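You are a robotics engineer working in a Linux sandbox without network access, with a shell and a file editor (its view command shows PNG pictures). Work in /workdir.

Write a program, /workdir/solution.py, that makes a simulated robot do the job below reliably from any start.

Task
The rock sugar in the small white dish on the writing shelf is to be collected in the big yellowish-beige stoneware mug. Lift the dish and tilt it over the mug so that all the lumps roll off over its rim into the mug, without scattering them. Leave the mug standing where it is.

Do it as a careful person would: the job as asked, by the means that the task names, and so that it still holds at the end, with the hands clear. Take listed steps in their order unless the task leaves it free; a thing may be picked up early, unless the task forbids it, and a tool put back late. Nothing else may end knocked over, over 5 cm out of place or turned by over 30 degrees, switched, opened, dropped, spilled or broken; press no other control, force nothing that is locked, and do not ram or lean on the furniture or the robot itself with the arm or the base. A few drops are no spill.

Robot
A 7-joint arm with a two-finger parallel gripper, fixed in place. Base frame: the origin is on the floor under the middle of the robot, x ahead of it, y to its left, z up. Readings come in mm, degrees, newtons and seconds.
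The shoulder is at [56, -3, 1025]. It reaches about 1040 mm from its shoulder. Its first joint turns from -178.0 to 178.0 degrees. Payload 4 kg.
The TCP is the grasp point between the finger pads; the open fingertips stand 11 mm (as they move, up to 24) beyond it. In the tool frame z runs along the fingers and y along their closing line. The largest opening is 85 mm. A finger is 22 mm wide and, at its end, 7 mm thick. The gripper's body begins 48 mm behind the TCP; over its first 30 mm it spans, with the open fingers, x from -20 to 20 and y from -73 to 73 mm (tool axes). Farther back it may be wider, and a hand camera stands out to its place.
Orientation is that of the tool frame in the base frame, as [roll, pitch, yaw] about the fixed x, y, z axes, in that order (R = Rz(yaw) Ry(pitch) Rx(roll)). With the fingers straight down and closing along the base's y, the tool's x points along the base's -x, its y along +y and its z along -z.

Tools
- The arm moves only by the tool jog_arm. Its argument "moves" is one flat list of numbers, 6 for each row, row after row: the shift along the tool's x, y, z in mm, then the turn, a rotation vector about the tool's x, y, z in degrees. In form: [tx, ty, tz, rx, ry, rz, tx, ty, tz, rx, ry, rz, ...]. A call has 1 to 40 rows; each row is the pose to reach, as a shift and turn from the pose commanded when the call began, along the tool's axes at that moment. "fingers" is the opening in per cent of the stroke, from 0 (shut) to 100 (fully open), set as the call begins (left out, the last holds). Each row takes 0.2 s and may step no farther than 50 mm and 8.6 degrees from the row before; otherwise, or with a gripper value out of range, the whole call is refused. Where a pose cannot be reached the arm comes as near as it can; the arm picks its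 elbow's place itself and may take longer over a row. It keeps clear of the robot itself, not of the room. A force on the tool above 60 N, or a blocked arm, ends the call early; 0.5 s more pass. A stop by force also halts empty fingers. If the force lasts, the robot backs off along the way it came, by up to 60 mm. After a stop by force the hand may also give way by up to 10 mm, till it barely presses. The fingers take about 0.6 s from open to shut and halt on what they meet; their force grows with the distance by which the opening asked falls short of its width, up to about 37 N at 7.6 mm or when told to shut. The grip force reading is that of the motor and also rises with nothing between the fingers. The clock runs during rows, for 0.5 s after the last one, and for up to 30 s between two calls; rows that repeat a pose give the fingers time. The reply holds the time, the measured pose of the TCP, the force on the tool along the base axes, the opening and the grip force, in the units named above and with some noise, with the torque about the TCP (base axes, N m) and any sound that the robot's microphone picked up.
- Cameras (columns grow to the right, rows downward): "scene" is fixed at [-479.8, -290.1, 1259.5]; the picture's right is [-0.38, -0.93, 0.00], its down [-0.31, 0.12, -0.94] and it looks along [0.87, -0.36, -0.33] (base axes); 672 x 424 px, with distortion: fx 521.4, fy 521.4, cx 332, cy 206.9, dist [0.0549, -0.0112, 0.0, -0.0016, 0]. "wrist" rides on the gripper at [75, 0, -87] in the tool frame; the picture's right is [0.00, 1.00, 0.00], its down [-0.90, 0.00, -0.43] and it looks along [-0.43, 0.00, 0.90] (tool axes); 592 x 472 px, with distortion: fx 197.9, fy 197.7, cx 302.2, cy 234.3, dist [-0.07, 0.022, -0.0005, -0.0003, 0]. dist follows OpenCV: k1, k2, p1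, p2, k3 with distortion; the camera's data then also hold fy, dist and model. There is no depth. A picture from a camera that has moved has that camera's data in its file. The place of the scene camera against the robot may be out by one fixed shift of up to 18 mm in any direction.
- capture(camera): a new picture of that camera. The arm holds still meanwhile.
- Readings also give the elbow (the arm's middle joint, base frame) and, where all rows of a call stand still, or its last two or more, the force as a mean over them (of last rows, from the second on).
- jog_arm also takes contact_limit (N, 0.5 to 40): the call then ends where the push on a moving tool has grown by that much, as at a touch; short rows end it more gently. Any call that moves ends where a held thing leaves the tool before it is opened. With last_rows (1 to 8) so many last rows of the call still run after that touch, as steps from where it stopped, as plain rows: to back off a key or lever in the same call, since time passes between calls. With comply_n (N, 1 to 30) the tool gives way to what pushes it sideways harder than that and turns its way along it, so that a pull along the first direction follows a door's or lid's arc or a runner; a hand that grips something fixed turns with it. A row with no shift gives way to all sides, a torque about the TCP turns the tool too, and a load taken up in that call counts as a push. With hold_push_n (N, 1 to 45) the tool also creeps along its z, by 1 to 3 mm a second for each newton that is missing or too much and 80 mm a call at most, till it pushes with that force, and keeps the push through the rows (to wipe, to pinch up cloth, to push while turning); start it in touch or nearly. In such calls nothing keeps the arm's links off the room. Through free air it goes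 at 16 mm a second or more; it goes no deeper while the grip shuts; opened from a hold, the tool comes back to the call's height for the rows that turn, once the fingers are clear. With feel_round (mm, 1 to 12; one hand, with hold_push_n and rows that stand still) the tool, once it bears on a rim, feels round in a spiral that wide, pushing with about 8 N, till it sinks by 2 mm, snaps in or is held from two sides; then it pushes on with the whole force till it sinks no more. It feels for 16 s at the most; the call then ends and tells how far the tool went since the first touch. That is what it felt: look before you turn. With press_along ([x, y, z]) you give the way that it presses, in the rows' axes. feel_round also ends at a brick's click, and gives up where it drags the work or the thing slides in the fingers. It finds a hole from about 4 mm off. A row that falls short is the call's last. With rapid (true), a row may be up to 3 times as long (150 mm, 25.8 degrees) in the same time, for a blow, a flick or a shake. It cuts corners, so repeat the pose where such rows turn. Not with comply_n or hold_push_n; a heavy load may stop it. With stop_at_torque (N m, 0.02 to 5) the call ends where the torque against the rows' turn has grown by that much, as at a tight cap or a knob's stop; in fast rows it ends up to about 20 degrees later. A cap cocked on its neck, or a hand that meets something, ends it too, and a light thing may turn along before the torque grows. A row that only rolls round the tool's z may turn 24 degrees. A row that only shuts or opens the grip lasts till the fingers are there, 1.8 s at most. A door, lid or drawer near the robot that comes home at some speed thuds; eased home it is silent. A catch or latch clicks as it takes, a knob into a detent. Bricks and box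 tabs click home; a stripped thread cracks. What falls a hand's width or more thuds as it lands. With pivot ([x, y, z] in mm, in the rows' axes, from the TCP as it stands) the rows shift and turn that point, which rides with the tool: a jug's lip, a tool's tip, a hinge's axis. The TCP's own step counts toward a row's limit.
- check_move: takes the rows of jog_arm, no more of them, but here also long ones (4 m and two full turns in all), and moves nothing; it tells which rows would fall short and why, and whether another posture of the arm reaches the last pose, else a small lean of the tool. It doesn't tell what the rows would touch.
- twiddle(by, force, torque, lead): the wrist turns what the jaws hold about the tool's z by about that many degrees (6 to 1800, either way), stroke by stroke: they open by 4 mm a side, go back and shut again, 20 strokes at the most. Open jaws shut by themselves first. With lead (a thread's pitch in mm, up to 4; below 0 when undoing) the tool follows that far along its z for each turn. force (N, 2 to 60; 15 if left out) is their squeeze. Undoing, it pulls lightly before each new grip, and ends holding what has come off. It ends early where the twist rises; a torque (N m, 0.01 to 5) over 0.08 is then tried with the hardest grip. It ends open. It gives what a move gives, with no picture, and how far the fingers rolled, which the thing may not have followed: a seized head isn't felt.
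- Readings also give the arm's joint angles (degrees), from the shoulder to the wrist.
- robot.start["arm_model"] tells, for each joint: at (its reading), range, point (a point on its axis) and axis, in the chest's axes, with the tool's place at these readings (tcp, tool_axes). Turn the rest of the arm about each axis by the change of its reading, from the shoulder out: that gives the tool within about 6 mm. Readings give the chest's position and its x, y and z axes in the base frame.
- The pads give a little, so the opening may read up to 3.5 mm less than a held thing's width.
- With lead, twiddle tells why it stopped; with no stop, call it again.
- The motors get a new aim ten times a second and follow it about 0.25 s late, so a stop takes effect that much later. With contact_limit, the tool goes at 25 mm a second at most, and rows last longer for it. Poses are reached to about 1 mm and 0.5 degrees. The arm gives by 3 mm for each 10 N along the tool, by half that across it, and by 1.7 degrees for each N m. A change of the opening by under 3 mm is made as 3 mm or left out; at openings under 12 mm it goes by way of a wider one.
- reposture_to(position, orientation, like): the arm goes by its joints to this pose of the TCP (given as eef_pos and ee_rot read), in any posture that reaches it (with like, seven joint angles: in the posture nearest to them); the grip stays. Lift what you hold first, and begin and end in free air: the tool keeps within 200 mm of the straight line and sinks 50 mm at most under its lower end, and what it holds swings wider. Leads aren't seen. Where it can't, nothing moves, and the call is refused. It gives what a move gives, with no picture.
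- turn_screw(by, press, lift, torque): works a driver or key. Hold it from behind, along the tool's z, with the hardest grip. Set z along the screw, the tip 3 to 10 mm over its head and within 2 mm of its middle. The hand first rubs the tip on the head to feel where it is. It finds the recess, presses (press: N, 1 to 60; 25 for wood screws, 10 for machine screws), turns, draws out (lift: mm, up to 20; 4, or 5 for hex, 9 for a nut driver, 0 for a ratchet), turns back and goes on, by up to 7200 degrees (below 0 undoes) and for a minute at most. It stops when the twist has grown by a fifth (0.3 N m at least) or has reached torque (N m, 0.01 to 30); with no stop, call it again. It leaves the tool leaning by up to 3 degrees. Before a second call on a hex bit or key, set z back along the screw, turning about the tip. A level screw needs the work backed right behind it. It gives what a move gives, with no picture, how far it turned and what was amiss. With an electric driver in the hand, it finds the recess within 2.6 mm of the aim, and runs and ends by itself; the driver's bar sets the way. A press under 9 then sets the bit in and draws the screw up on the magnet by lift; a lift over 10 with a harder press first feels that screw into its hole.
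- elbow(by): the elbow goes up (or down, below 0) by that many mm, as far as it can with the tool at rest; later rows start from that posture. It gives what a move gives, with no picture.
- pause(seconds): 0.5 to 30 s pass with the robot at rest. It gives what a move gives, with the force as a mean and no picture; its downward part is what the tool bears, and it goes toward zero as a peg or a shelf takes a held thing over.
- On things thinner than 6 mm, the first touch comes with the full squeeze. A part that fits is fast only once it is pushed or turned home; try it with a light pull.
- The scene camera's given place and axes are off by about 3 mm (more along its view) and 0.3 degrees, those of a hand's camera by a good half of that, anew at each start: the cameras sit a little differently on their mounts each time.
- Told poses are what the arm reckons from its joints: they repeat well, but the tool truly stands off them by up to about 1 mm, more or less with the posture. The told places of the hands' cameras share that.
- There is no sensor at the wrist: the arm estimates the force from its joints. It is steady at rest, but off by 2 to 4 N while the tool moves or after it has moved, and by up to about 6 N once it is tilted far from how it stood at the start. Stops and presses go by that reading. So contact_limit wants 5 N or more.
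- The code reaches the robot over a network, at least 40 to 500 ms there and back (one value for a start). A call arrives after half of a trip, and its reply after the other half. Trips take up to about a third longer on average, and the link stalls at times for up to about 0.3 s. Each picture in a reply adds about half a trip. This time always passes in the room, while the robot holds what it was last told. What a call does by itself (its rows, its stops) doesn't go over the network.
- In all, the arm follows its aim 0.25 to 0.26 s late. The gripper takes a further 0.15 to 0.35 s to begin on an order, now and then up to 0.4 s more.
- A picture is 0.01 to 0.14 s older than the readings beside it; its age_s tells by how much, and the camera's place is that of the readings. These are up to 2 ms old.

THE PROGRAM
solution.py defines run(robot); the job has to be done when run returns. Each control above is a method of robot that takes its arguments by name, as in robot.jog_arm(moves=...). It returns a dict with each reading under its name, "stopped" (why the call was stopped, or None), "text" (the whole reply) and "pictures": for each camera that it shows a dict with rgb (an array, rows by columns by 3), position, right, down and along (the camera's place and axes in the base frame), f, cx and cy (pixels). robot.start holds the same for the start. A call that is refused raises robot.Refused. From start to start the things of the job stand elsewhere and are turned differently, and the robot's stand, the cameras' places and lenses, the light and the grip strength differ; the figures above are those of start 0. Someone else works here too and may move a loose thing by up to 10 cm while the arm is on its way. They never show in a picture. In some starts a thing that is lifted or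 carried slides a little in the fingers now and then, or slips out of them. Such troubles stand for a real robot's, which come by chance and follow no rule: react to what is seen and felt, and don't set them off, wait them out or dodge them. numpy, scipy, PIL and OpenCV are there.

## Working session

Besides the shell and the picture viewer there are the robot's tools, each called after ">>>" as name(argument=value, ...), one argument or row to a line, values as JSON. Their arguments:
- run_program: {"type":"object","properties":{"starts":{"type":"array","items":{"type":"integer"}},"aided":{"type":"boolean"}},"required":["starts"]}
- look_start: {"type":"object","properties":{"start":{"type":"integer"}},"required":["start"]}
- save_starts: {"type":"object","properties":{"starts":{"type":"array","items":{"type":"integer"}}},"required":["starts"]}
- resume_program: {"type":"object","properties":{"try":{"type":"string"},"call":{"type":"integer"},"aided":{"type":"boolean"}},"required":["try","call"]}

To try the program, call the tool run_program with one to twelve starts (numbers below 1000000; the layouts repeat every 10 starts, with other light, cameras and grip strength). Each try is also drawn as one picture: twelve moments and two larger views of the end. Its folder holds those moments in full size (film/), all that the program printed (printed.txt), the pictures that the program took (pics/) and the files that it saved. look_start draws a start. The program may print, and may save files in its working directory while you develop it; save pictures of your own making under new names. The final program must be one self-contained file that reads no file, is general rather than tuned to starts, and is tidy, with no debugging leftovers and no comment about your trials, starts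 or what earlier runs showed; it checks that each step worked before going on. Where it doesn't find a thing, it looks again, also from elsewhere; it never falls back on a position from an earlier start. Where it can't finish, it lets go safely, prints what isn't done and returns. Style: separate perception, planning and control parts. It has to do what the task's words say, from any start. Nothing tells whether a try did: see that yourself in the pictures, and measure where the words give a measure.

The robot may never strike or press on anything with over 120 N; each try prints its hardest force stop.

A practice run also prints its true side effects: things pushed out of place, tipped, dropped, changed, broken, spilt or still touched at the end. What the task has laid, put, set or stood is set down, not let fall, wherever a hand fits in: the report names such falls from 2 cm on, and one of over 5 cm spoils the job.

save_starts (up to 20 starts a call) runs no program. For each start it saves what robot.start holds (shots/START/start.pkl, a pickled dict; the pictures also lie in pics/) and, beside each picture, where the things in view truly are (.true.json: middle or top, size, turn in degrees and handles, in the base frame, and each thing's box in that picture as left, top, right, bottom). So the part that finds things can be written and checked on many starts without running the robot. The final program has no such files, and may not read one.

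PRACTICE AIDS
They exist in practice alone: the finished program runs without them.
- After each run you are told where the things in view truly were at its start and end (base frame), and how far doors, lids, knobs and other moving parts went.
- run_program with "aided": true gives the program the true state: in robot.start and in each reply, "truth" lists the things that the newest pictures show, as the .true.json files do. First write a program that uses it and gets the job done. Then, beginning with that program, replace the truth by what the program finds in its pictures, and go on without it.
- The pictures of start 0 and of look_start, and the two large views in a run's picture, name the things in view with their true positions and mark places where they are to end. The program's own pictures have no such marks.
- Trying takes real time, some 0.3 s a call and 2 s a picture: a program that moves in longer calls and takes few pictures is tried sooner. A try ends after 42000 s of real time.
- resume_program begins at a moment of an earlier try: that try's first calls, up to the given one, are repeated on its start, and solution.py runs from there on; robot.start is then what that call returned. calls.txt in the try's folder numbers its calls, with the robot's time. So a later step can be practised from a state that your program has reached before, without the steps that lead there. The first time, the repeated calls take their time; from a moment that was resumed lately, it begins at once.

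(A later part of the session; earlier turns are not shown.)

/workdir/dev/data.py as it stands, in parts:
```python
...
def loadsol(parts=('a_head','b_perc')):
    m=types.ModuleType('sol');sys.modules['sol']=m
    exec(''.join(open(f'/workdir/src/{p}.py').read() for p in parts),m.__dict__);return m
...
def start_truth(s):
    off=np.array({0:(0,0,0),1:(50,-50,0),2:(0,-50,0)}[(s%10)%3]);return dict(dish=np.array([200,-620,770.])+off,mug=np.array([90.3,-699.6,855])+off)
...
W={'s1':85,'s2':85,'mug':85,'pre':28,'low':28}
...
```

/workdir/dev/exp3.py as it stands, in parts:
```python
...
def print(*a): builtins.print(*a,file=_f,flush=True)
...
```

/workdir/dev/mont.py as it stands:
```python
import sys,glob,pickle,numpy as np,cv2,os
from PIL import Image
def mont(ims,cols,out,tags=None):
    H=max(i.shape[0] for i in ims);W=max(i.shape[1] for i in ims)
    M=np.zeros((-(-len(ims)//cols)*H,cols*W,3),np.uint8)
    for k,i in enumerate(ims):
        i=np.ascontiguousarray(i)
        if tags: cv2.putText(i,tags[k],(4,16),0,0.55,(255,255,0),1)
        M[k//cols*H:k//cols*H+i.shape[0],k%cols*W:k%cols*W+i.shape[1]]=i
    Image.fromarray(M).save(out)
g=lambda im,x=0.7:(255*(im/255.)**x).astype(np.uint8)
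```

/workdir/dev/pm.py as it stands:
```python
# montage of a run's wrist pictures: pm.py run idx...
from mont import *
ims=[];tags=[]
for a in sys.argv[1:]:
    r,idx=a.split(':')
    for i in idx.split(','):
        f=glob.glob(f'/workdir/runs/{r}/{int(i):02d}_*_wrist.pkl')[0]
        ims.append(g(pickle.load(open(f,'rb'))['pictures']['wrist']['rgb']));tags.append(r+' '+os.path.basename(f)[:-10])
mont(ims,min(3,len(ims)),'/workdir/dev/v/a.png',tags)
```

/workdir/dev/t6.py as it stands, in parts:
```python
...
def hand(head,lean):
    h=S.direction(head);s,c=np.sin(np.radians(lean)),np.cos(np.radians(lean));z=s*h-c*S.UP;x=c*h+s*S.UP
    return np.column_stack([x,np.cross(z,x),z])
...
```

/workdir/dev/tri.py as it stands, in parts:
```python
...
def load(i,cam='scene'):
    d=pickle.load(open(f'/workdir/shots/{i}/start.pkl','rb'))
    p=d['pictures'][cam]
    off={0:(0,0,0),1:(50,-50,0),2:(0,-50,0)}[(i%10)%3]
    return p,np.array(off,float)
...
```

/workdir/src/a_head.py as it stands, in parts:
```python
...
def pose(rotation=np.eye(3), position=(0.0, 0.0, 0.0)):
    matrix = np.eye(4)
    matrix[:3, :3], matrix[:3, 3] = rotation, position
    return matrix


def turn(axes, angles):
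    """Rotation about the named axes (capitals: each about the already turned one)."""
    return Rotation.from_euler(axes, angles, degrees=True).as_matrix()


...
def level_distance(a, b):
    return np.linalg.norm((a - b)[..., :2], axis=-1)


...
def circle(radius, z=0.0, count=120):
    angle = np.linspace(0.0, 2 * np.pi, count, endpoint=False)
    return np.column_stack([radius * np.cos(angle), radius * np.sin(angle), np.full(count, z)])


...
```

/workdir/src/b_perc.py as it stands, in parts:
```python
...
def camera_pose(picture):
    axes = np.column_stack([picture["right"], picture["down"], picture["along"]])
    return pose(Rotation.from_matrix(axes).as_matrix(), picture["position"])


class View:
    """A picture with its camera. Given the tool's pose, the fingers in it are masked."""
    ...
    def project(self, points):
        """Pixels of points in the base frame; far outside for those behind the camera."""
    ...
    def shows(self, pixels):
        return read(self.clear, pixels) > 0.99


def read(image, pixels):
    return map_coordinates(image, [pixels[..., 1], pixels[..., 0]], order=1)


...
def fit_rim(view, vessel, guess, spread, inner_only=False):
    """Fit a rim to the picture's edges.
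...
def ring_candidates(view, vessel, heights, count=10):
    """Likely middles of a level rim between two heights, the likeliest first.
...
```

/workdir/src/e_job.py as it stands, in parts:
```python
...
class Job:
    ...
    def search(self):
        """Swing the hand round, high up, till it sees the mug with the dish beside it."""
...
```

View /workdir/dev/v/a.png

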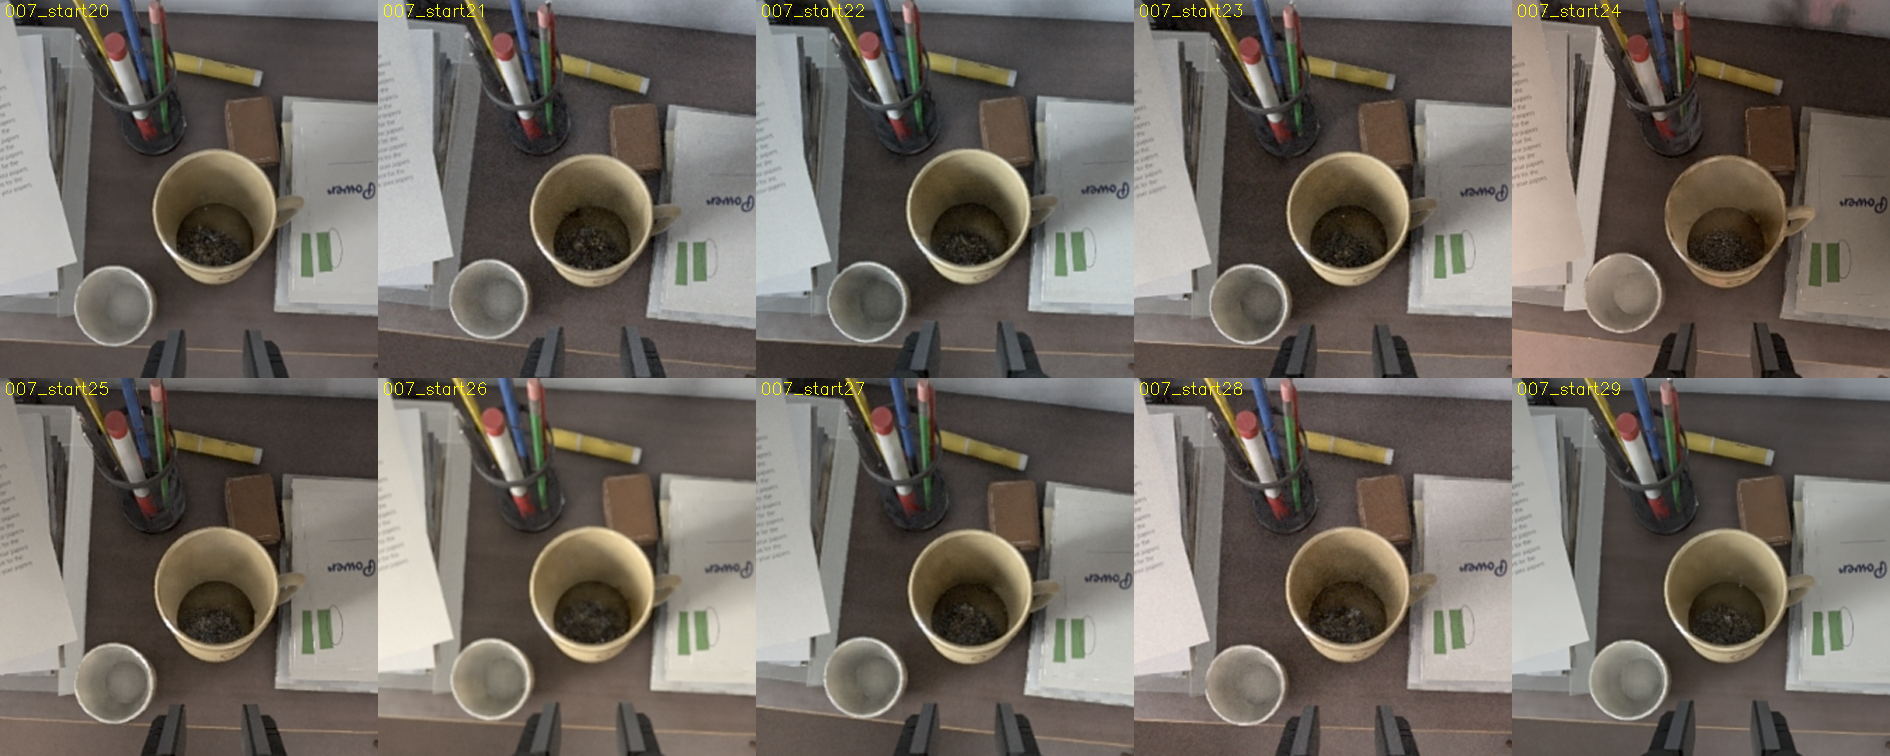

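```bash
cd /workdir/dev && grep -n "find_standing\|^pic" ../runs/007_start26/log.txt | cut -c1-120; grep -n "find_standing" ../runs/007_start21/log.txt; sed -n '/lift_dish/,$p' ../runs/007_start23/log.txt | cut -c1-170 | grep -v "^pic\|support\|find_again" | head -40; ls ../runs/007_start26/*.pkl | xargs -n1 basename | tr '\n' ' '; python pm.py 007_start26:1,2,3 007_start24:2,3,4
```

```text
1:    find_standing ('mug', array([  86.8, -696.5,  863.5]))
3:pic 1 search/look
4:    find_standing ('mug', array([  93.6, -701.5,  852.2]))
5:    find_standing ('dish', array([ 203.7, -621.4,  768.3]))
7:pic 2 reach_for_dish/survey/look
8:    find_standing ('mug', array([  92.9, -699.8,  853.7]))
9:    find_standing ('dish', array([ 202.1, -619.5,  771.3]))
14:pic 3 reach_for_dish/look
20:pic 4 reach_for_dish/look
25:pic 5 lift_dish/watch_hold/look
29:pic 6 lift_dish/look_at_hold/watch_hold/look
32:pic 7 lift_dish/look_at_hold/watch_hold/look
40:pic 8 pour/watch_hold/look
47:pic 9 pour/watch_hold/look
51:pic 10 withdraw/put_back/watch_hold/look
57:pic 11 withdraw/put_back/watch_hold/look
63:pic 12 inspect/look
67:pic 13 inspect/survey/look
68:    find_standing ('mug', array([  92.8, -699.9,  854.1]))
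69:    find_standing ('dish', None)
71:pic 14 inspect/survey/look
72:    find_standing ('dish', None)
74:pic 15 inspect/survey/look
75:    find_standing ('dish', None)
77:pic 16 inspect/survey/look
78:    find_standing ('dish', None)
80:pic 17 inspect/survey/look
81:    find_standing ('dish', array([ 201.1, -619.7,  773.4]))
1:    find_standing ('mug', None)
2:    find_standing ('mug', None)
5:    find_standing ('mug', array([ 141. , -752.3,  858.8]))
6:    find_standing ('dish', array([ 250.2, -672.7,  773.8]))
9:    find_standing ('mug', array([ 139.2, -750.9,  856. ]))
10:    find_standing ('dish', array([ 248.3, -671.7,  768.9]))
69:    find_standing ('mug', array([ 139.1, -750.7,  856.3]))
70:    find_standing ('dish', array([ 246.5, -670.9,  768.8]))
  30.2 lift_dish/set_opening {'moves': 3, 'fingers': 0.0} [ 161.2 -612.7  767.3] w 6.0 F [-1.8 -0.2  1.2] [-74  49   7  92  -3  20 -12]  mean force: [-1.43, 0.15, 0.75]
    find_held (array([-2.8, -0.2,  7.6]), array([ 0. , -1.7,  0. ]))
  32.3 lift_dish/carry {'moves': 4} [ 161.5 -612.3  777.4] w 6.0 F [-0.2 -0.5 -3.7] [-74  48   8  91  -3  22 -12] 
  34.1 lift_dish/pause {'seconds': 1.0} [ 161.4 -612.4  777.2] w 6.0 F [-0.2 -0.5 -3.7] [-74  48   8  91  -3  22 -12]  mean force: [-0.14, -0.49, -3.78]
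    find_held (array([-3.4,  0.1,  4.9]), array([-0. , -1.7, -0. ]))
  37.6 lift_dish/carry {'moves': 11} [ 161.3 -612.3  928.5] w 6.0 F [-0.1 -0.1 -2.9] [-73  35   9  84  -2  42 -11] 
    find_held (array([-4.9, -0.8,  5.5]), array([ 0.1, -4.2,  0. ]))
  40.7 pour/go_over_mug/carry {'moves': 8} [  48.3 -704.2  929.3] w 6.0 F [-1.1  0.5 -2.6] [-91  46   3  63  -5  52   7] 
  41.7 pour/go_over_mug/lift_elbow {'by': 150} [  48.9 -704.1  929.9] w 6.0 F [-0.2  0.4 -2.5] [-90  45   3  63  -4  51   7]  out of reach, approached as far as the arm c
check pour/go_over_mug/can_follow {'stopped': None, 'text': 'every row is in reach', 'every row is in reach': '', 'pictures': {}}
  47.7 pour/carry {'moves': 25} [ 110.2 -756.7  940.2] w 5.6 F [-1.6 -0.4 -3.9] [-89  42  -6  85  39   7  89] 
    find_held (array([-3. , -0.7,  4.5]), array([ 0.5, -5. ,  0. ]))
  55.6 pour/carry {'moves': 32} [ 119.1 -677.   938.4] w 5.2 F [-1.3 -0.9 -2.4] [ -58   79   34  111  -29 -102  104] 
  57.9 pour/pause {'seconds': 1.5} [ 119.4 -677.1  938.4] w 5.2 F [-2.1 -1.1 -2.4] [ -58   79   34  111  -29 -102  104]  mean force: [-2.12, -1.19, -2.5]
  66.7 pour/level_dish {'moves': 40} [  46.5 -737.9  934.9] w 4.4 F [-1.1 -1.7 -1.3] [-98  46 -11  66   9  40  39] 
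  70.2 pour/level_dish {'moves': 10} [  46.1 -702.5  918.5] w 4.0 F [-0.4 -1.1 -2.8] [-92  46  -1  65  -1  50   5] 
    find_held (array([-4.6,  2.1,  1.7]), array([ -0.2, -15.5,  -0. ]))
    sugar_share 0.003
  74.3 withdraw/put_back/carry {'moves': 9} [ 159.9 -615.4  932.2] w 4.0 F [-1.2 -0.8 -1.7] [-80  44   2  63  -1  67 -11] 
    find_held (array([-1.7,  0.4,  2.4]), array([ -0. , -15.4,  -0. ]))
  76.0 withdraw/put_back/carry {'moves': 1} [ 160.7 -612.7  932.9] w 4.0 F [-1.7 -1.2 -2.4] [-79  43   3  64  -1  66 -12] 
  82.6 withdraw/put_back {'moves': 15, 'contact_limit': 7.0} [ 161.1 -610.6  784.8] w 4.0 F [-1.  -0.3 -0.6] [-79  53   2  74  -1  48 -12] 
    find_held (array([-4.3,  2.4, -0.4]), array([ -0. , -17.3,  -0. ]))
  85.9 withdraw/put_back {'moves': 10, 'contact_limit': 7.0} [ 159.2 -615.1  773.8] w 4.0 F [-1.2 -1.7 -0.4] [-80  55   2  70  -1  50 -12] 
  87.7 withdraw/set_opening {'moves': 3, 'fingers': 31.764705882352942} [ 159.2 -615.1  773.8] w 26.8 F [-1.1 -1.7  0.2] [-80  55   2  70  -1  50 -12]  mean force: [-1.19
  89.8 withdraw/rise_to {'moves': 7} [ 158.8 -615.2  902.1] w 26.8 F [-1.5  0.3  1.1] [-80  46   1  63   0  66 -12] 
  91.4 inspect {'moves': 4} [  88.3 -599.1  964. ] w 26.8 F [-1.2 -0.2 -0.8] [-88  28  -1  92   0  36   0] 
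    sugar_share 0.4893
  93.9 inspect/survey/set_opening {'moves': 3, 'fingers': 100.0} [  87.8 -599.3  963.7] w 85.2 F [-0.7 -0.4 -1. ] [-88  28  -1  92   0  36  -1]  mean force: [-0.63, -0.43
  95.4 inspect/survey {'moves': 3} [ 129.9 -530.   999.2] w 85.2 F [-0.1 -1.1 -0.4] [-84  17  -2 101   1  37   0] 
    find_standing ('mug', array([  92.1, -699.8,  853.8]))
    find_standing ('dish', array([ 200.9, -620. ,  767.7]))
01_search_wrist.pkl 02_survey_wrist.pkl 03_reach_for_dish_wrist.pkl 04_reach_for_dish_wrist.pkl 05_watch_hold_wrist.pkl 06_watch_hold_wrist.pkl 07_watch_hold_wrist.pkl 08_watch_hold_wrist.pkl 09_watch_hold_wrist.pkl 10_watch_hold_wrist.pkl 11_watch_hold_wrist.pkl 12_inspect_wrist.pkl 13_survey_wrist.pkl 14_survey_wrist.pkl 15_survey_wrist.pkl 16_survey_wrist.pkl 17_survey_wrist.pkl 
```

View /workdir/dev/v/a.png

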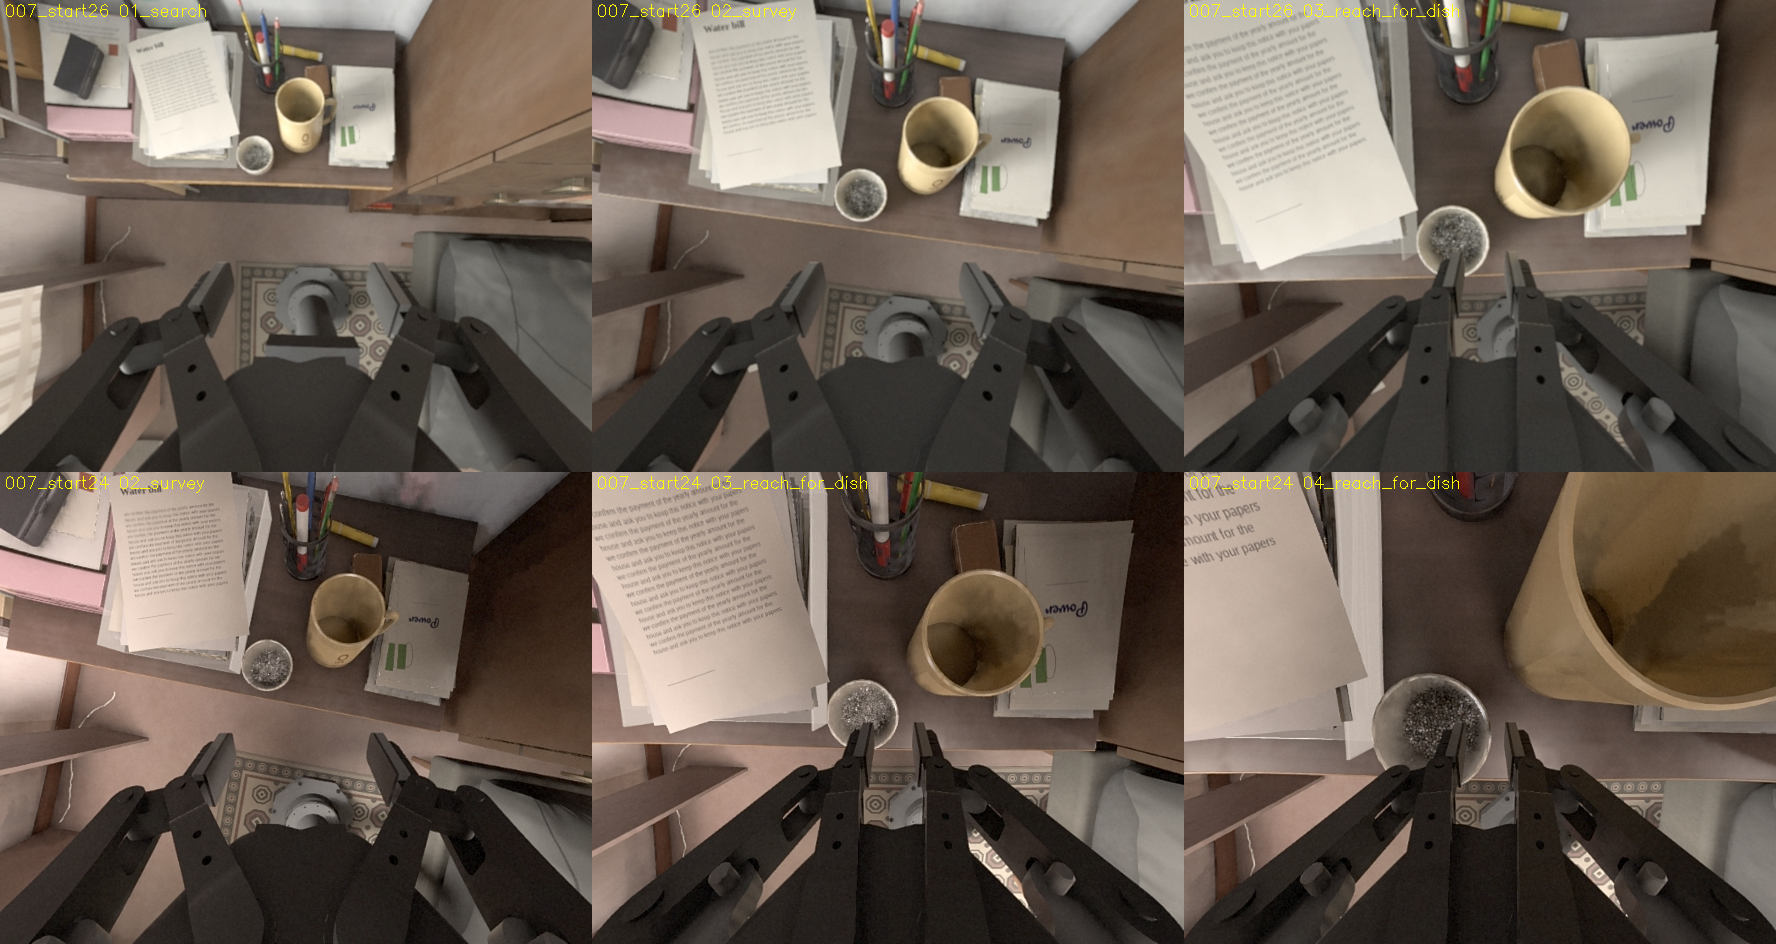

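```bash
cd /workdir/dev && cat >> data.py <<'E'

def views(S,pat,idx=None):
    """views of the real program's runs, with the opening taken from the log"""
    for r in sorted(glob.glob('/workdir/runs/'+pat)):
        s=int(r.split('start')[1]);w=85;W={}
        for l in open(r+'/log.txt'):
            m=re.search(r' w ([\d.]+)',l)
            if m:w=float(m.group(1))
            if l.startswith('pic'):W[int(l.split()[1])]=(w,l.split()[2])
        M=np.linalg.inv(S.pose(S.turn('xyz',(-25.45,0,90)),(75,0,-86.7)))
        for k,(w,where) in W.items():
            if idx and not (k in idx if isinstance(idx,(tuple,list)) else re.search(idx,where)):continue
            p=pickle.load(open(glob.glob(f'{r}/{k:02d}_*_wrist.pkl')[0],'rb'))['pictures']['wrist']
            yield os.path.basename(r),s,k,where,S.View(p,S.camera_pose(p)@M,w),start_truth(s),p
E
cat > t12.py <<'E'
from data import *
S=loadsol(('a_head','b_perc','c_plan'))
np.set_printoptions(precision=2,suppress=True,linewidth=200)
for r,s,k,where,v,T,p in views(S,'007_*','inspect/survey'):
    def around(im,c,R):
        px=v.project(S.circle(R)+c);return S.read(im,px[v.shows(px)])
    y=np.concatenate([around(v.yellow,T['dish'],45*x) for x in(.5,.8,.95)]);ym=np.concatenate([around(v.yellow,T['mug'],49.5*x) for x in(.5,.8,.95)])
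    rim=S.fit_rim(v,S.DISH,S.pose(position=T['dish']),np.array([30,30,30,.01,.01]))
    C=S.ring_candidates(v,S.DISH,(745,795))
    rgb=p['rgb'].astype(float);br=rgb.min(2)>np.percentile(rgb.min(2),90);hand=rgb[430:465,270:330].reshape(-1,3).mean(0)
    print(r,k,'dish y',np.percentile(y,[10,60,90]),'mug y',np.percentile(ym,[5,25,50]),f's{rim.support:.2f}','ratio %.2f'%(np.median(around(v.white,T['dish'],.95*45))/np.percentile(around(v.white,T['dish'],1.3*45),25)),'cand',[i for i,c in enumerate(C) if S.level_distance(c,T['dish'])<15][:1],'white',rgb[br].mean(0)/rgb[br].mean(),'hand',hand/hand.mean())
E
python t12.py; grep -h "" ../runs/007_start2*/calls.txt | head -3
```

```text
007_start20 13 dish y [0.05 0.09 0.11] mug y [0.2  0.26 0.29] s1.00 ratio 2.25 cand [0] white [1.   1.   0.99] hand [0.98 0.99 1.03]
007_start21 13 dish y [0.03 0.09 0.11] mug y [0.19 0.24 0.28] s1.00 ratio 3.37 cand [0] white [0.99 1.   1.01] hand [0.95 0.99 1.06]
007_start22 13 dish y [0.   0.08 0.12] mug y [0.19 0.25 0.29] s1.00 ratio 4.21 cand [0] white [0.96 1.02 1.02] hand [0.91 1.01 1.08]
007_start23 13 dish y [0.05 0.13 0.17] mug y [0.22 0.27 0.31] s1.00 ratio 6.35 cand [0] white [1.03 1.   0.97] hand [1.04 0.99 0.97]
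007_start24 13 dish y [0.12 0.15 0.16] mug y [0.24 0.29 0.34] s0.90 ratio 3.29 cand [1] white [1.14 0.97 0.89] hand [1.21 0.97 0.82]
007_start25 13 dish y [0.1  0.14 0.16] mug y [0.24 0.29 0.33] s1.00 ratio 2.74 cand [0] white [1.08 0.99 0.93] hand [1.11 0.99 0.9 ]
007_start26 13 dish y [0.11 0.16 0.19] mug y [0.25 0.3  0.34] s1.00 ratio 4.38 cand [] white [1.05 1.01 0.93] hand [1.06 1.01 0.94]
007_start26 14 dish y [0.11 0.16 0.18] mug y [0.26 0.31 0.34] s1.00 ratio 4.06 cand [] white [1.06 1.01 0.93] hand [1.07 1.01 0.92]
007_start26 15 dish y [0.12 0.16 0.19] mug y [0.22 0.28 0.33] s1.00 ratio 3.87 cand [] white [1.03 1.01 0.96] hand [1.06 1.01 0.93]
007_start26 16 dish y [0.1  0.16 0.18] mug y [0.23 0.31 0.34] s1.00 ratio 4.41 cand [] white [1.05 1.01 0.93] hand [1.06 1.01 0.93]
007_start26 17 dish y [0.11 0.16 0.18] mug y [0.21 0.26 0.31] s1.00 ratio 4.54 cand [0] white [1.03 1.01 0.96] hand [1.04 1.01 0.95]
007_start27 13 dish y [0.07 0.14 0.17] mug y [0.22 0.27 0.31] s1.00 ratio 2.76 cand [0] white [1.02 1.01 0.97] hand [1.01 1.   0.99]
007_start28 13 dish y [0.08 0.12 0.14] mug y [0.2  0.26 0.3 ] s1.00 ratio 2.02 cand [0] white [1.05 0.99 0.96] hand [1.04 0.97 0.99]
007_start29 13 dish y [0.05 0.11 0.13] mug y [0.21 0.26 0.31] s1.00 ratio 4.91 cand [0] white [1.   1.01 0.98] hand [0.98 1.   1.02]
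1 7.2 s jog_arm
2 7.3 s capture
3 11.7 s jog_arm
```

>>> save_starts(
  starts=[100,101,102,103,104,105,106,107,108,109,110,111,112,113,114,115,116,117,118,119],
)

```text
shots/100: start.pkl, pics/000_scene.true.json, pics/000_wrist.true.json
shots/101: start.pkl, pics/000_scene.true.json, pics/000_wrist.true.json
shots/102: start.pkl, pics/000_scene.true.json, pics/000_wrist.true.json
shots/103: start.pkl, pics/000_scene.true.json, pics/000_wrist.true.json
shots/104: start.pkl, pics/000_scene.true.json, pics/000_wrist.true.json
shots/105: start.pkl, pics/000_scene.true.json, pics/000_wrist.true.json
shots/106: start.pkl, pics/000_scene.true.json, pics/000_wrist.true.json
shots/107: start.pkl, pics/000_scene.true.json, pics/000_wrist.true.json
shots/108: start.pkl, pics/000_scene.true.json, pics/000_wrist.true.json
shots/109: start.pkl, pics/000_scene.true.json, pics/000_wrist.true.json
shots/110: start.pkl, pics/000_scene.true.json, pics/000_wrist.true.json
shots/111: start.pkl, pics/000_scene.true.json, pics/000_wrist.true.json
shots/112: start.pkl, pics/000_scene.true.json, pics/000_wrist.true.json
shots/113: start.pkl, pics/000_scene.true.json, pics/000_wrist.true.json
shots/114: start.pkl, pics/000_scene.true.json, pics/000_wrist.true.json
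shots/115: start.pkl, pics/000_scene.true.json, pics/000_wrist.true.json
shots/116: start.pkl, pics/000_scene.true.json, pics/000_wrist.true.json
shots/117: start.pkl, pics/000_scene.true.json, pics/000_wrist.true.json
shots/118: start.pkl, pics/000_scene.true.json, pics/000_wrist.true.json
shots/119: start.pkl, pics/000_scene.true.json, pics/000_wrist.true.json
```

>>> save_starts(
  starts=[120,121,122,123,124,125,126,127,128,129,130,131,132,133,134,135,136,137,138,139],
)

```text
shots/120: start.pkl, pics/000_scene.true.json, pics/000_wrist.true.json
shots/121: start.pkl, pics/000_scene.true.json, pics/000_wrist.true.json
shots/122: start.pkl, pics/000_scene.true.json, pics/000_wrist.true.json
shots/123: start.pkl, pics/000_scene.true.json, pics/000_wrist.true.json
shots/124: start.pkl, pics/000_scene.true.json, pics/000_wrist.true.json
shots/125: start.pkl, pics/000_scene.true.json, pics/000_wrist.true.json
shots/126: start.pkl, pics/000_scene.true.json, pics/000_wrist.true.json
shots/127: start.pkl, pics/000_scene.true.json, pics/000_wrist.true.json
shots/128: start.pkl, pics/000_scene.true.json, pics/000_wrist.true.json
shots/129: start.pkl, pics/000_scene.true.json, pics/000_wrist.true.json
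shots/130: start.pkl, pics/000_scene.true.json, pics/000_wrist.true.json
shots/131: start.pkl, pics/000_scene.true.json, pics/000_wrist.true.json
shots/132: start.pkl, pics/000_scene.true.json, pics/000_wrist.true.json
shots/133: start.pkl, pics/000_scene.true.json, pics/000_wrist.true.json
shots/134: start.pkl, pics/000_scene.true.json, pics/000_wrist.true.json
shots/135: start.pkl, pics/000_scene.true.json, pics/000_wrist.true.json
shots/136: start.pkl, pics/000_scene.true.json, pics/000_wrist.true.json
shots/137: start.pkl, pics/000_scene.true.json, pics/000_wrist.true.json
shots/138: start.pkl, pics/000_scene.true.json, pics/000_wrist.true.json
shots/139: start.pkl, pics/000_scene.true.json, pics/000_wrist.true.json
```

```bash
cd /workdir; ls; cat build.sh; cat src/a_head.py src/b_perc.py
```

```text
__pycache__
build.sh
dev
pics
runs
shots
solution.py
src
start0
#!/bin/bash
# usage: build.sh [extra dev files...]
cd /workdir; cat src/a_head.py src/b_perc.py src/c_plan.py src/d_ctrl.py src/e_job.py "$@" > solution.py; python -m py_compile solution.py && wc -l solution.py
"""Pour the rock sugar from the small white dish into the big stoneware mug.

The hand camera finds the round rims of both vessels. The dish is wider than the
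jaws, so it is pinched by its wall, tilted about its lip over the mug until it is
seen to be empty, and set back in its place.

Lengths are in mm and angles in degrees. A pose is a 4 x 4 matrix. A vessel's own
frame lies in the middle of its rim, with z up along its axis.
"""
import itertools
from dataclasses import dataclass

import cv2
import numpy as np
from scipy.ndimage import map_coordinates
from scipy.optimize import least_squares
from scipy.spatial.transform import Rotation

# ------------------------------------------------------------------ geometry

UP = np.array([0.0, 0.0, 1.0])


def pose(rotation=np.eye(3), position=(0.0, 0.0, 0.0)):
    matrix = np.eye(4)
    matrix[:3, :3], matrix[:3, 3] = rotation, position
    return matrix


def turn(axes, angles):
    """Rotation about the named axes (capitals: each about the already turned one)."""
    return Rotation.from_euler(axes, angles, degrees=True).as_matrix()


def apply(matrix, points):
    return points @ matrix[:3, :3].T + matrix[:3, 3]


def at_height(matrix, z):
    return pose(matrix[:3, :3], (matrix[0, 3], matrix[1, 3], z))


def raised(matrix, by):
    return at_height(matrix, matrix[2, 3] + by)


def separation(a, b):
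    """Distance and angle between two poses."""
    angle = Rotation.from_matrix(a[:3, :3].T @ b[:3, :3]).magnitude()
    return np.linalg.norm(a[:3, 3] - b[:3, 3]), np.degrees(angle)


def tilt_of(rotation):
    return np.degrees(np.arccos(np.clip(rotation[2, 2], -1.0, 1.0)))


def level_distance(a, b):
    return np.linalg.norm((a - b)[..., :2], axis=-1)


def direction(heading):
    return np.array([np.cos(np.radians(heading)), np.sin(np.radians(heading)), 0.0])


def circle(radius, z=0.0, count=120):
    angle = np.linspace(0.0, 2 * np.pi, count, endpoint=False)
    return np.column_stack([radius * np.cos(angle), radius * np.sin(angle), np.full(count, z)])


@dataclass(frozen=True)
class Vessel:
    name: str
    profile: tuple  # (outer radius, depth under the rim), from the rim to the foot
    wall: float
    yellow: bool

    @property
    def radius(self):
        return self.profile[0][0]

    @property
    def height(self):
        return self.profile[-1][1]

    @property
    def outline(self):
        return np.vstack([circle(radius, -depth, 48) for radius, depth in self.profile])


DISH = Vessel("dish", ((45.0, 0.0), (43.5, 25.0), (27.0, 50.0)), wall=3.5, yellow=False)
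MUG = Vessel("mug", ((49.5, 0.0), (54.0, 135.0)), wall=3.5, yellow=True)

FINGER_WIDTH = 22.0
FINGERTIP = 24.0  # beyond the TCP, with the jaws nearly shut


def block(front, back):
    """Corners of a solid between two rectangles, each given as (x range, y range, z)."""
    return np.array([(x, y, z) for xs, ys, z in (front, back) for x in xs for y in ys], float)


def finger_blocks(opening):
    """The fingers and their linkage in the tool frame."""
    inner, tip = opening / 2, FINGERTIP - 13.0 * (opening / 85.0) ** 2.5
    blocks = []
    for side in (1, -1):
        def section(half_width, near, far, z):
            return (-half_width, half_width), (side * near, side * far), z
        blocks.append(block(section(11, inner, inner + 8, tip),
                            section(12, inner, inner + 15, tip - 40)))
        blocks.append(block(section(15, inner, inner + 27, tip - 42),
                            section(20, 0, 66 + inner / 5, -75)))
    return blocks


BODY_BLOCKS = [
    block(((-22, 22), (-68, 68), -70), ((-22, 22), (-68, 68), -100)),   # knuckles
    block(((-30, 30), (-42, 42), -55), ((-38, 38), (-42, 42), -150)),   # palm
    block(((60, 90), (-15, 15), -78), ((55, 90), (-15, 15), -115)),     # hand camera
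    block(((-68, -30), (-16, 16), -100), ((-68, -30), (-16, 16), -150)),  # cable box
    block(((-47, 85), (-47, 47), -150), ((-47, 85), (-47, 47), -190)),  # flange
    block(((-47, 47), (-47, 47), -190), ((-47, 47), (-47, 47), -310)),  # wrist
]


def hand_points(opening):
    """Points that fill the whole hand, in the tool frame."""
    share = np.array(list(itertools.product(np.linspace(0, 1, 4), repeat=3)))
    corner = np.array(list(itertools.product((0, 1), repeat=3)))
    weights = np.where(corner, share[:, None], 1 - share[:, None]).prod(axis=2)
    return np.vstack([weights @ solid for solid in finger_blocks(opening) + BODY_BLOCKS])


# ---------------------------------------------------------------- perception

YELLOW = 0.16       # share of yellow in a pixel from which it may belong to the mug
GRAIN = 0.0036      # corner strength from which a pixel counts as part of a lump
MIN_SUPPORT = 0.6   # share of a rim's visible length that has to lie on an edge


def camera_pose(picture):
    axes = np.column_stack([picture["right"], picture["down"], picture["along"]])
    return pose(Rotation.from_matrix(axes).as_matrix(), picture["position"])


class View:
    """A picture with its camera. Given the tool's pose, the fingers in it are masked."""

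    def __init__(self, picture, tool=None, opening=None):
        self.tool = tool
        self.camera = camera_pose(picture)
        self.position = self.camera[:3, 3]
        self.focal = np.array([picture["f"], picture.get("fy", picture["f"])])
        self.centre = np.array([picture["cx"], picture["cy"]])
        self.distortion = np.asarray(picture.get("dist", np.zeros(5)), float)
        rgb = cv2.GaussianBlur(np.asarray(picture["rgb"], np.float32), (0, 0), 0.7)
        self.grey = rgb.mean(axis=2)
        self.white = rgb.min(axis=2)
        self.tint = rgb[..., :2].min(axis=2) - rgb[..., 2]
        self.yellow = cv2.GaussianBlur(self.tint / (self.grey + 8), (0, 0), 1.0)
        self.clear = np.zeros(self.grey.shape, np.float32)
        self.clear[3:-3, 3:-3] = 1
        if tool is not None:
            for solid in finger_blocks(opening) + BODY_BLOCKS[:2]:
                self.hide(apply(tool, solid))

    def project(self, points):
        """Pixels of points in the base frame; far outside for those behind the camera."""
        local = (points - self.position) @ self.camera[:3, :3]
        ahead = local[..., 2] > 0.3 * np.linalg.norm(local, axis=-1)
        depth = np.where(ahead, local[..., 2], np.inf)
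        x, y = local[..., 0] / depth, local[..., 1] / depth
        k1, k2, p1, p2, k3 = self.distortion
        r2 = x * x + y * y
        gain = 1 + r2 * (k1 + r2 * (k2 + r2 * k3))
        bent = np.stack([x * gain + 2 * p1 * x * y + p2 * (r2 + 2 * x * x),
                         y * gain + 2 * p2 * x * y + p1 * (r2 + 2 * y * y)], axis=-1)
        return np.where(ahead[..., None], bent * self.focal + self.centre, -1e4)

    def covered(self, points):
        """Mask of the convex body that these points span."""
        mask = np.zeros(self.grey.shape, np.uint8)
        pixels = self.project(points)
        pixels = pixels[pixels[:, 0] > -1e4]
        if len(pixels) > 2:
            cv2.fillConvexPoly(mask, cv2.convexHull(pixels.round().astype(np.int32)), 1)
        return mask

    def hide(self, points):
        self.clear[cv2.dilate(self.covered(points), np.ones((5, 5))) > 0] = 0

    def shows(self, pixels):
        return read(self.clear, pixels) > 0.99


def read(image, pixels):
    return map_coordinates(image, [pixels[..., 1], pixels[..., 0]], order=1)


@dataclass
class Rim:
    frame: np.ndarray  # in the base frame
    support: float     # share of its visible length that lies on an edge
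    visible: float     # share of its length that the picture shows

    @property
    def centre(self):
        return self.frame[:3, 3]

    @property
    def trusted(self):
        return self.support >= MIN_SUPPORT and self.visible >= 0.35


def rim_edges(view, vessel, frame, reach, inner_only):
    """Edge pixels within `reach` pixels of a rim, with its points and their normals.

    Where the outer wall faces the camera, the rim's inner edge is the sharp one. It
    also is all round, if the background is as pale as the vessel.
    """
    outward = circle(1.0)
    sight = view.position - apply(frame, outward * vessel.radius)
    sight /= np.linalg.norm(sight, axis=1, keepdims=True)
    facing = np.sum(outward @ frame[:3, :3].T * sight, axis=1)
    inner = (facing > 0.1) | inner_only
    points = outward * np.where(inner, vessel.radius - vessel.wall, vessel.radius)[:, None]
    pixels = view.project(apply(frame, points))
    along = view.project(apply(frame, points + np.cross(UP, outward))) - pixels
    normals = along[:, ::-1] * (1, -1) / (np.linalg.norm(along, axis=1, keepdims=True) + 1e-9)
    normals *= np.sign(np.sum(normals * (view.project(apply(frame, 1.02 * points)) - pixels),
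                              axis=1, keepdims=True))
    steps = np.arange(-reach - 0.5, reach + 0.51, 0.25)
    lines = pixels[:, None] + steps[None, :, None] * normals[:, None]
    values = read(view.tint if vessel.yellow else view.white, lines)
    values[inner] = -read(view.grey, lines[inner])
    fall = (values[:, :-4] - values[:, 4:]) * view.shows(lines[:, 2:-2])
    best = fall.argmax(axis=1)
    visible = view.shows(pixels)
    found = visible & (fall.max(axis=1) > 1.0) & (best > 0) & (best < fall.shape[1] - 1)
    edges = lines[np.arange(len(lines)), best + 2]
    return points[found], edges[found], normals[found], visible.mean()


def fit_rim(view, vessel, guess, spread, inner_only=False):
    """Fit a rim to the picture's edges.

    `spread` tells how far it may be expected to shift along, and tip about, the
    axes of `guess`: x, y, z in mm, then x, y in degrees.
    """
    def moved(change):
        change = change * spread
        return guess @ pose(turn("xy", change[3:]), change[:3])

    def misses(change):
        return np.sum((view.project(apply(moved(change), points)) - edges) * normals, axis=1)

    change = np.zeros(5)
    for reach in (6, 4, 2.5, 2.5):
        points, edges, normals, visible = rim_edges(view, vessel, moved(change), reach, inner_only)
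        if len(points) < 20:
            return Rim(guess, 0.0, visible)
        scale = reach / 4
        change = least_squares(
            lambda c: np.concatenate([np.arcsinh(2 * misses(c) / scale), c]), change,
            loss="soft_l1", max_nfev=30).x
    on_edge = np.sum(np.abs(misses(change)) < 1.0)
    return Rim(moved(change), on_edge / (visible * len(circle(1.0))), visible)


def has_colour_of(view, vessel, centre, if_unseen=False):
    """Whether what lies inside a level rim is yellow for the mug, or pale for the dish."""
    def around(image, share):
        pixels = view.project(circle(share * vessel.radius) + centre)
        return read(image, pixels[view.shows(pixels)])

    yellow = np.concatenate([around(view.yellow, share) for share in (0.5, 0.8, 0.95)])
    inside, outside = around(view.white, 0.95), around(view.white, 1.3)
    if min(len(inside), len(outside)) < 20:
        return if_unseen
    if vessel.yellow:
        return np.mean(yellow > YELLOW) > 0.75
    return np.mean(yellow > YELLOW) < 0.4 and np.median(inside) > 1.25 * np.percentile(outside, 25)


def ring_candidates(view, vessel, heights, count=10):
    """Likely middles of a level rim between two heights, the likeliest first.

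    Seen as if from straight above, level circles are round, and their size tells
    their height.
    """
    scale, half = 170, 380
    ticks = np.arange(-half, half + 1) / scale
    rays = np.stack([*np.meshgrid(ticks, ticks), np.full((len(ticks),) * 2, -1.0)], axis=-1)
    pixels = view.project(view.position + rays).astype(np.float32)

    def from_above(image):
        return cv2.remap(image, pixels, None, cv2.INTER_LINEAR)

    clear = cv2.erode(from_above(view.clear), np.ones((5, 5), np.uint8))
    light = cv2.GaussianBlur(from_above(np.log(view.white + 12)), (0, 0), 0.8)
    yellow = (from_above(view.yellow) > YELLOW).astype(np.float32)
    wanted = yellow if vessel.yellow else 1 - yellow
    dy, dx = np.gradient(light)
    weight = clear / (dx * dx + dy * dy + 0.015 ** 2)
    straight, slanted = (dx * dx - dy * dy) * weight, 2 * dx * dy * weight

    drops = np.clip(view.position[2] - np.array(heights[::-1]), 80.0, None)
    largest, smallest = vessel.radius * scale / drops
    peaks = []
    for radius in np.geomspace(smallest, largest, 2 + int(np.log(largest / smallest) / 0.04)):
        y, x = np.mgrid[-int(radius) - 4:int(radius) + 5, -int(radius) - 4:int(radius) + 5]
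        ring = np.exp(-0.5 * ((np.hypot(x, y) - radius) / (0.7 + radius / 60)) ** 2)
        ring /= ring.sum()
        angle = 2 * np.arctan2(y, x)
        score = (cv2.filter2D(straight, -1, ring * np.cos(angle))
                 + cv2.filter2D(slanted, -1, ring * np.sin(angle)))
        score *= cv2.blur(wanted, (int(1.2 * radius) | 1,) * 2)
        for _ in range(3):
            _, value, _, (column, row) = cv2.minMaxLoc(score)
            drop = vessel.radius * scale / radius
            peaks.append((value, view.position + drop * rays[row, column]))
            cv2.circle(score, (column, row), int(radius / 2), 0, -1)
    peaks.sort(key=lambda peak: -peak[0])
    return [centre for value, centre in peaks[:count] if value > 0.12]


def find_standing(view, vessel, heights):
    """The middle of the vessel's rim, if the view shows it upright between two heights."""
    spread = np.array([30.0, 30.0, 30.0, 0.01, 0.01])
    rims = []
    for centre in ring_candidates(view, vessel, heights):
        rim = fit_rim(view, vessel, pose(position=centre), spread)
        if (rim.trusted and heights[0] <= rim.centre[2] <= heights[1]
                and has_colour_of(view, vessel, rim.centre)):
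            rims.append(rim)
    if not rims:
        return None
    return max(rims, key=lambda rim: rim.support * np.sqrt(rim.visible)).centre


def find_held(view, nominal):
    """The held dish's pose in the tool frame. The pads only let it slide and swing."""
    spread = np.array([2.0, 0.25, 2.0, 0.2, 6.0])
    guesses = [view.tool @ nominal @ pose(turn("y", swing)) for swing in (0, -10, 10, -20, 20)]
    for inner_only in (False, True):
        rims = [fit_rim(view, DISH, guess, spread, inner_only) for guess in guesses]
        best = max(rims, key=lambda rim: rim.support)
        if best.trusted:
            return np.linalg.inv(view.tool) @ best.frame
    return None


def find_again(view, vessel, centre):
    """The middle of a standing vessel's rim, if it is still about where it was."""
    rim = fit_rim(view, vessel, pose(position=centre), np.array([5.0, 5.0, 2.0, 0.01, 0.01]))
    return rim.centre if rim.trusted else None


def sugar_share(view, frame, radius):
    """Share of a disc that shows the grain of the lumps."""
    disc = view.covered(apply(frame, circle(radius))) * cv2.erode(view.clear, np.ones((5, 5))) > 0
    grain = cv2.cornerMinEigenVal(np.log(view.grey + 20), 5) > GRAIN
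    return grain[disc].sum() / max(disc.sum(), 1)


def clutter_map(view, dish, mug):
    """1 for the pixels that show something other than the bare shelf or the two vessels."""
    vessels = view.covered(DISH.outline * 1.1 + dish) | view.covered(MUG.outline * 1.1 + mug)
    around = view.project(circle(1.5 * DISH.radius, -DISH.height) + dish)
    shelf = np.percentile(read(view.grey, around[view.shows(around)]), 35)
    brightness = (view.grey + 10) / (shelf + 10)
    unlike = (brightness > 1.65) | (brightness < 0.4)
    return np.where(view.clear > 0, unlike & (vessels == 0), 0.5).astype(np.float32)
```

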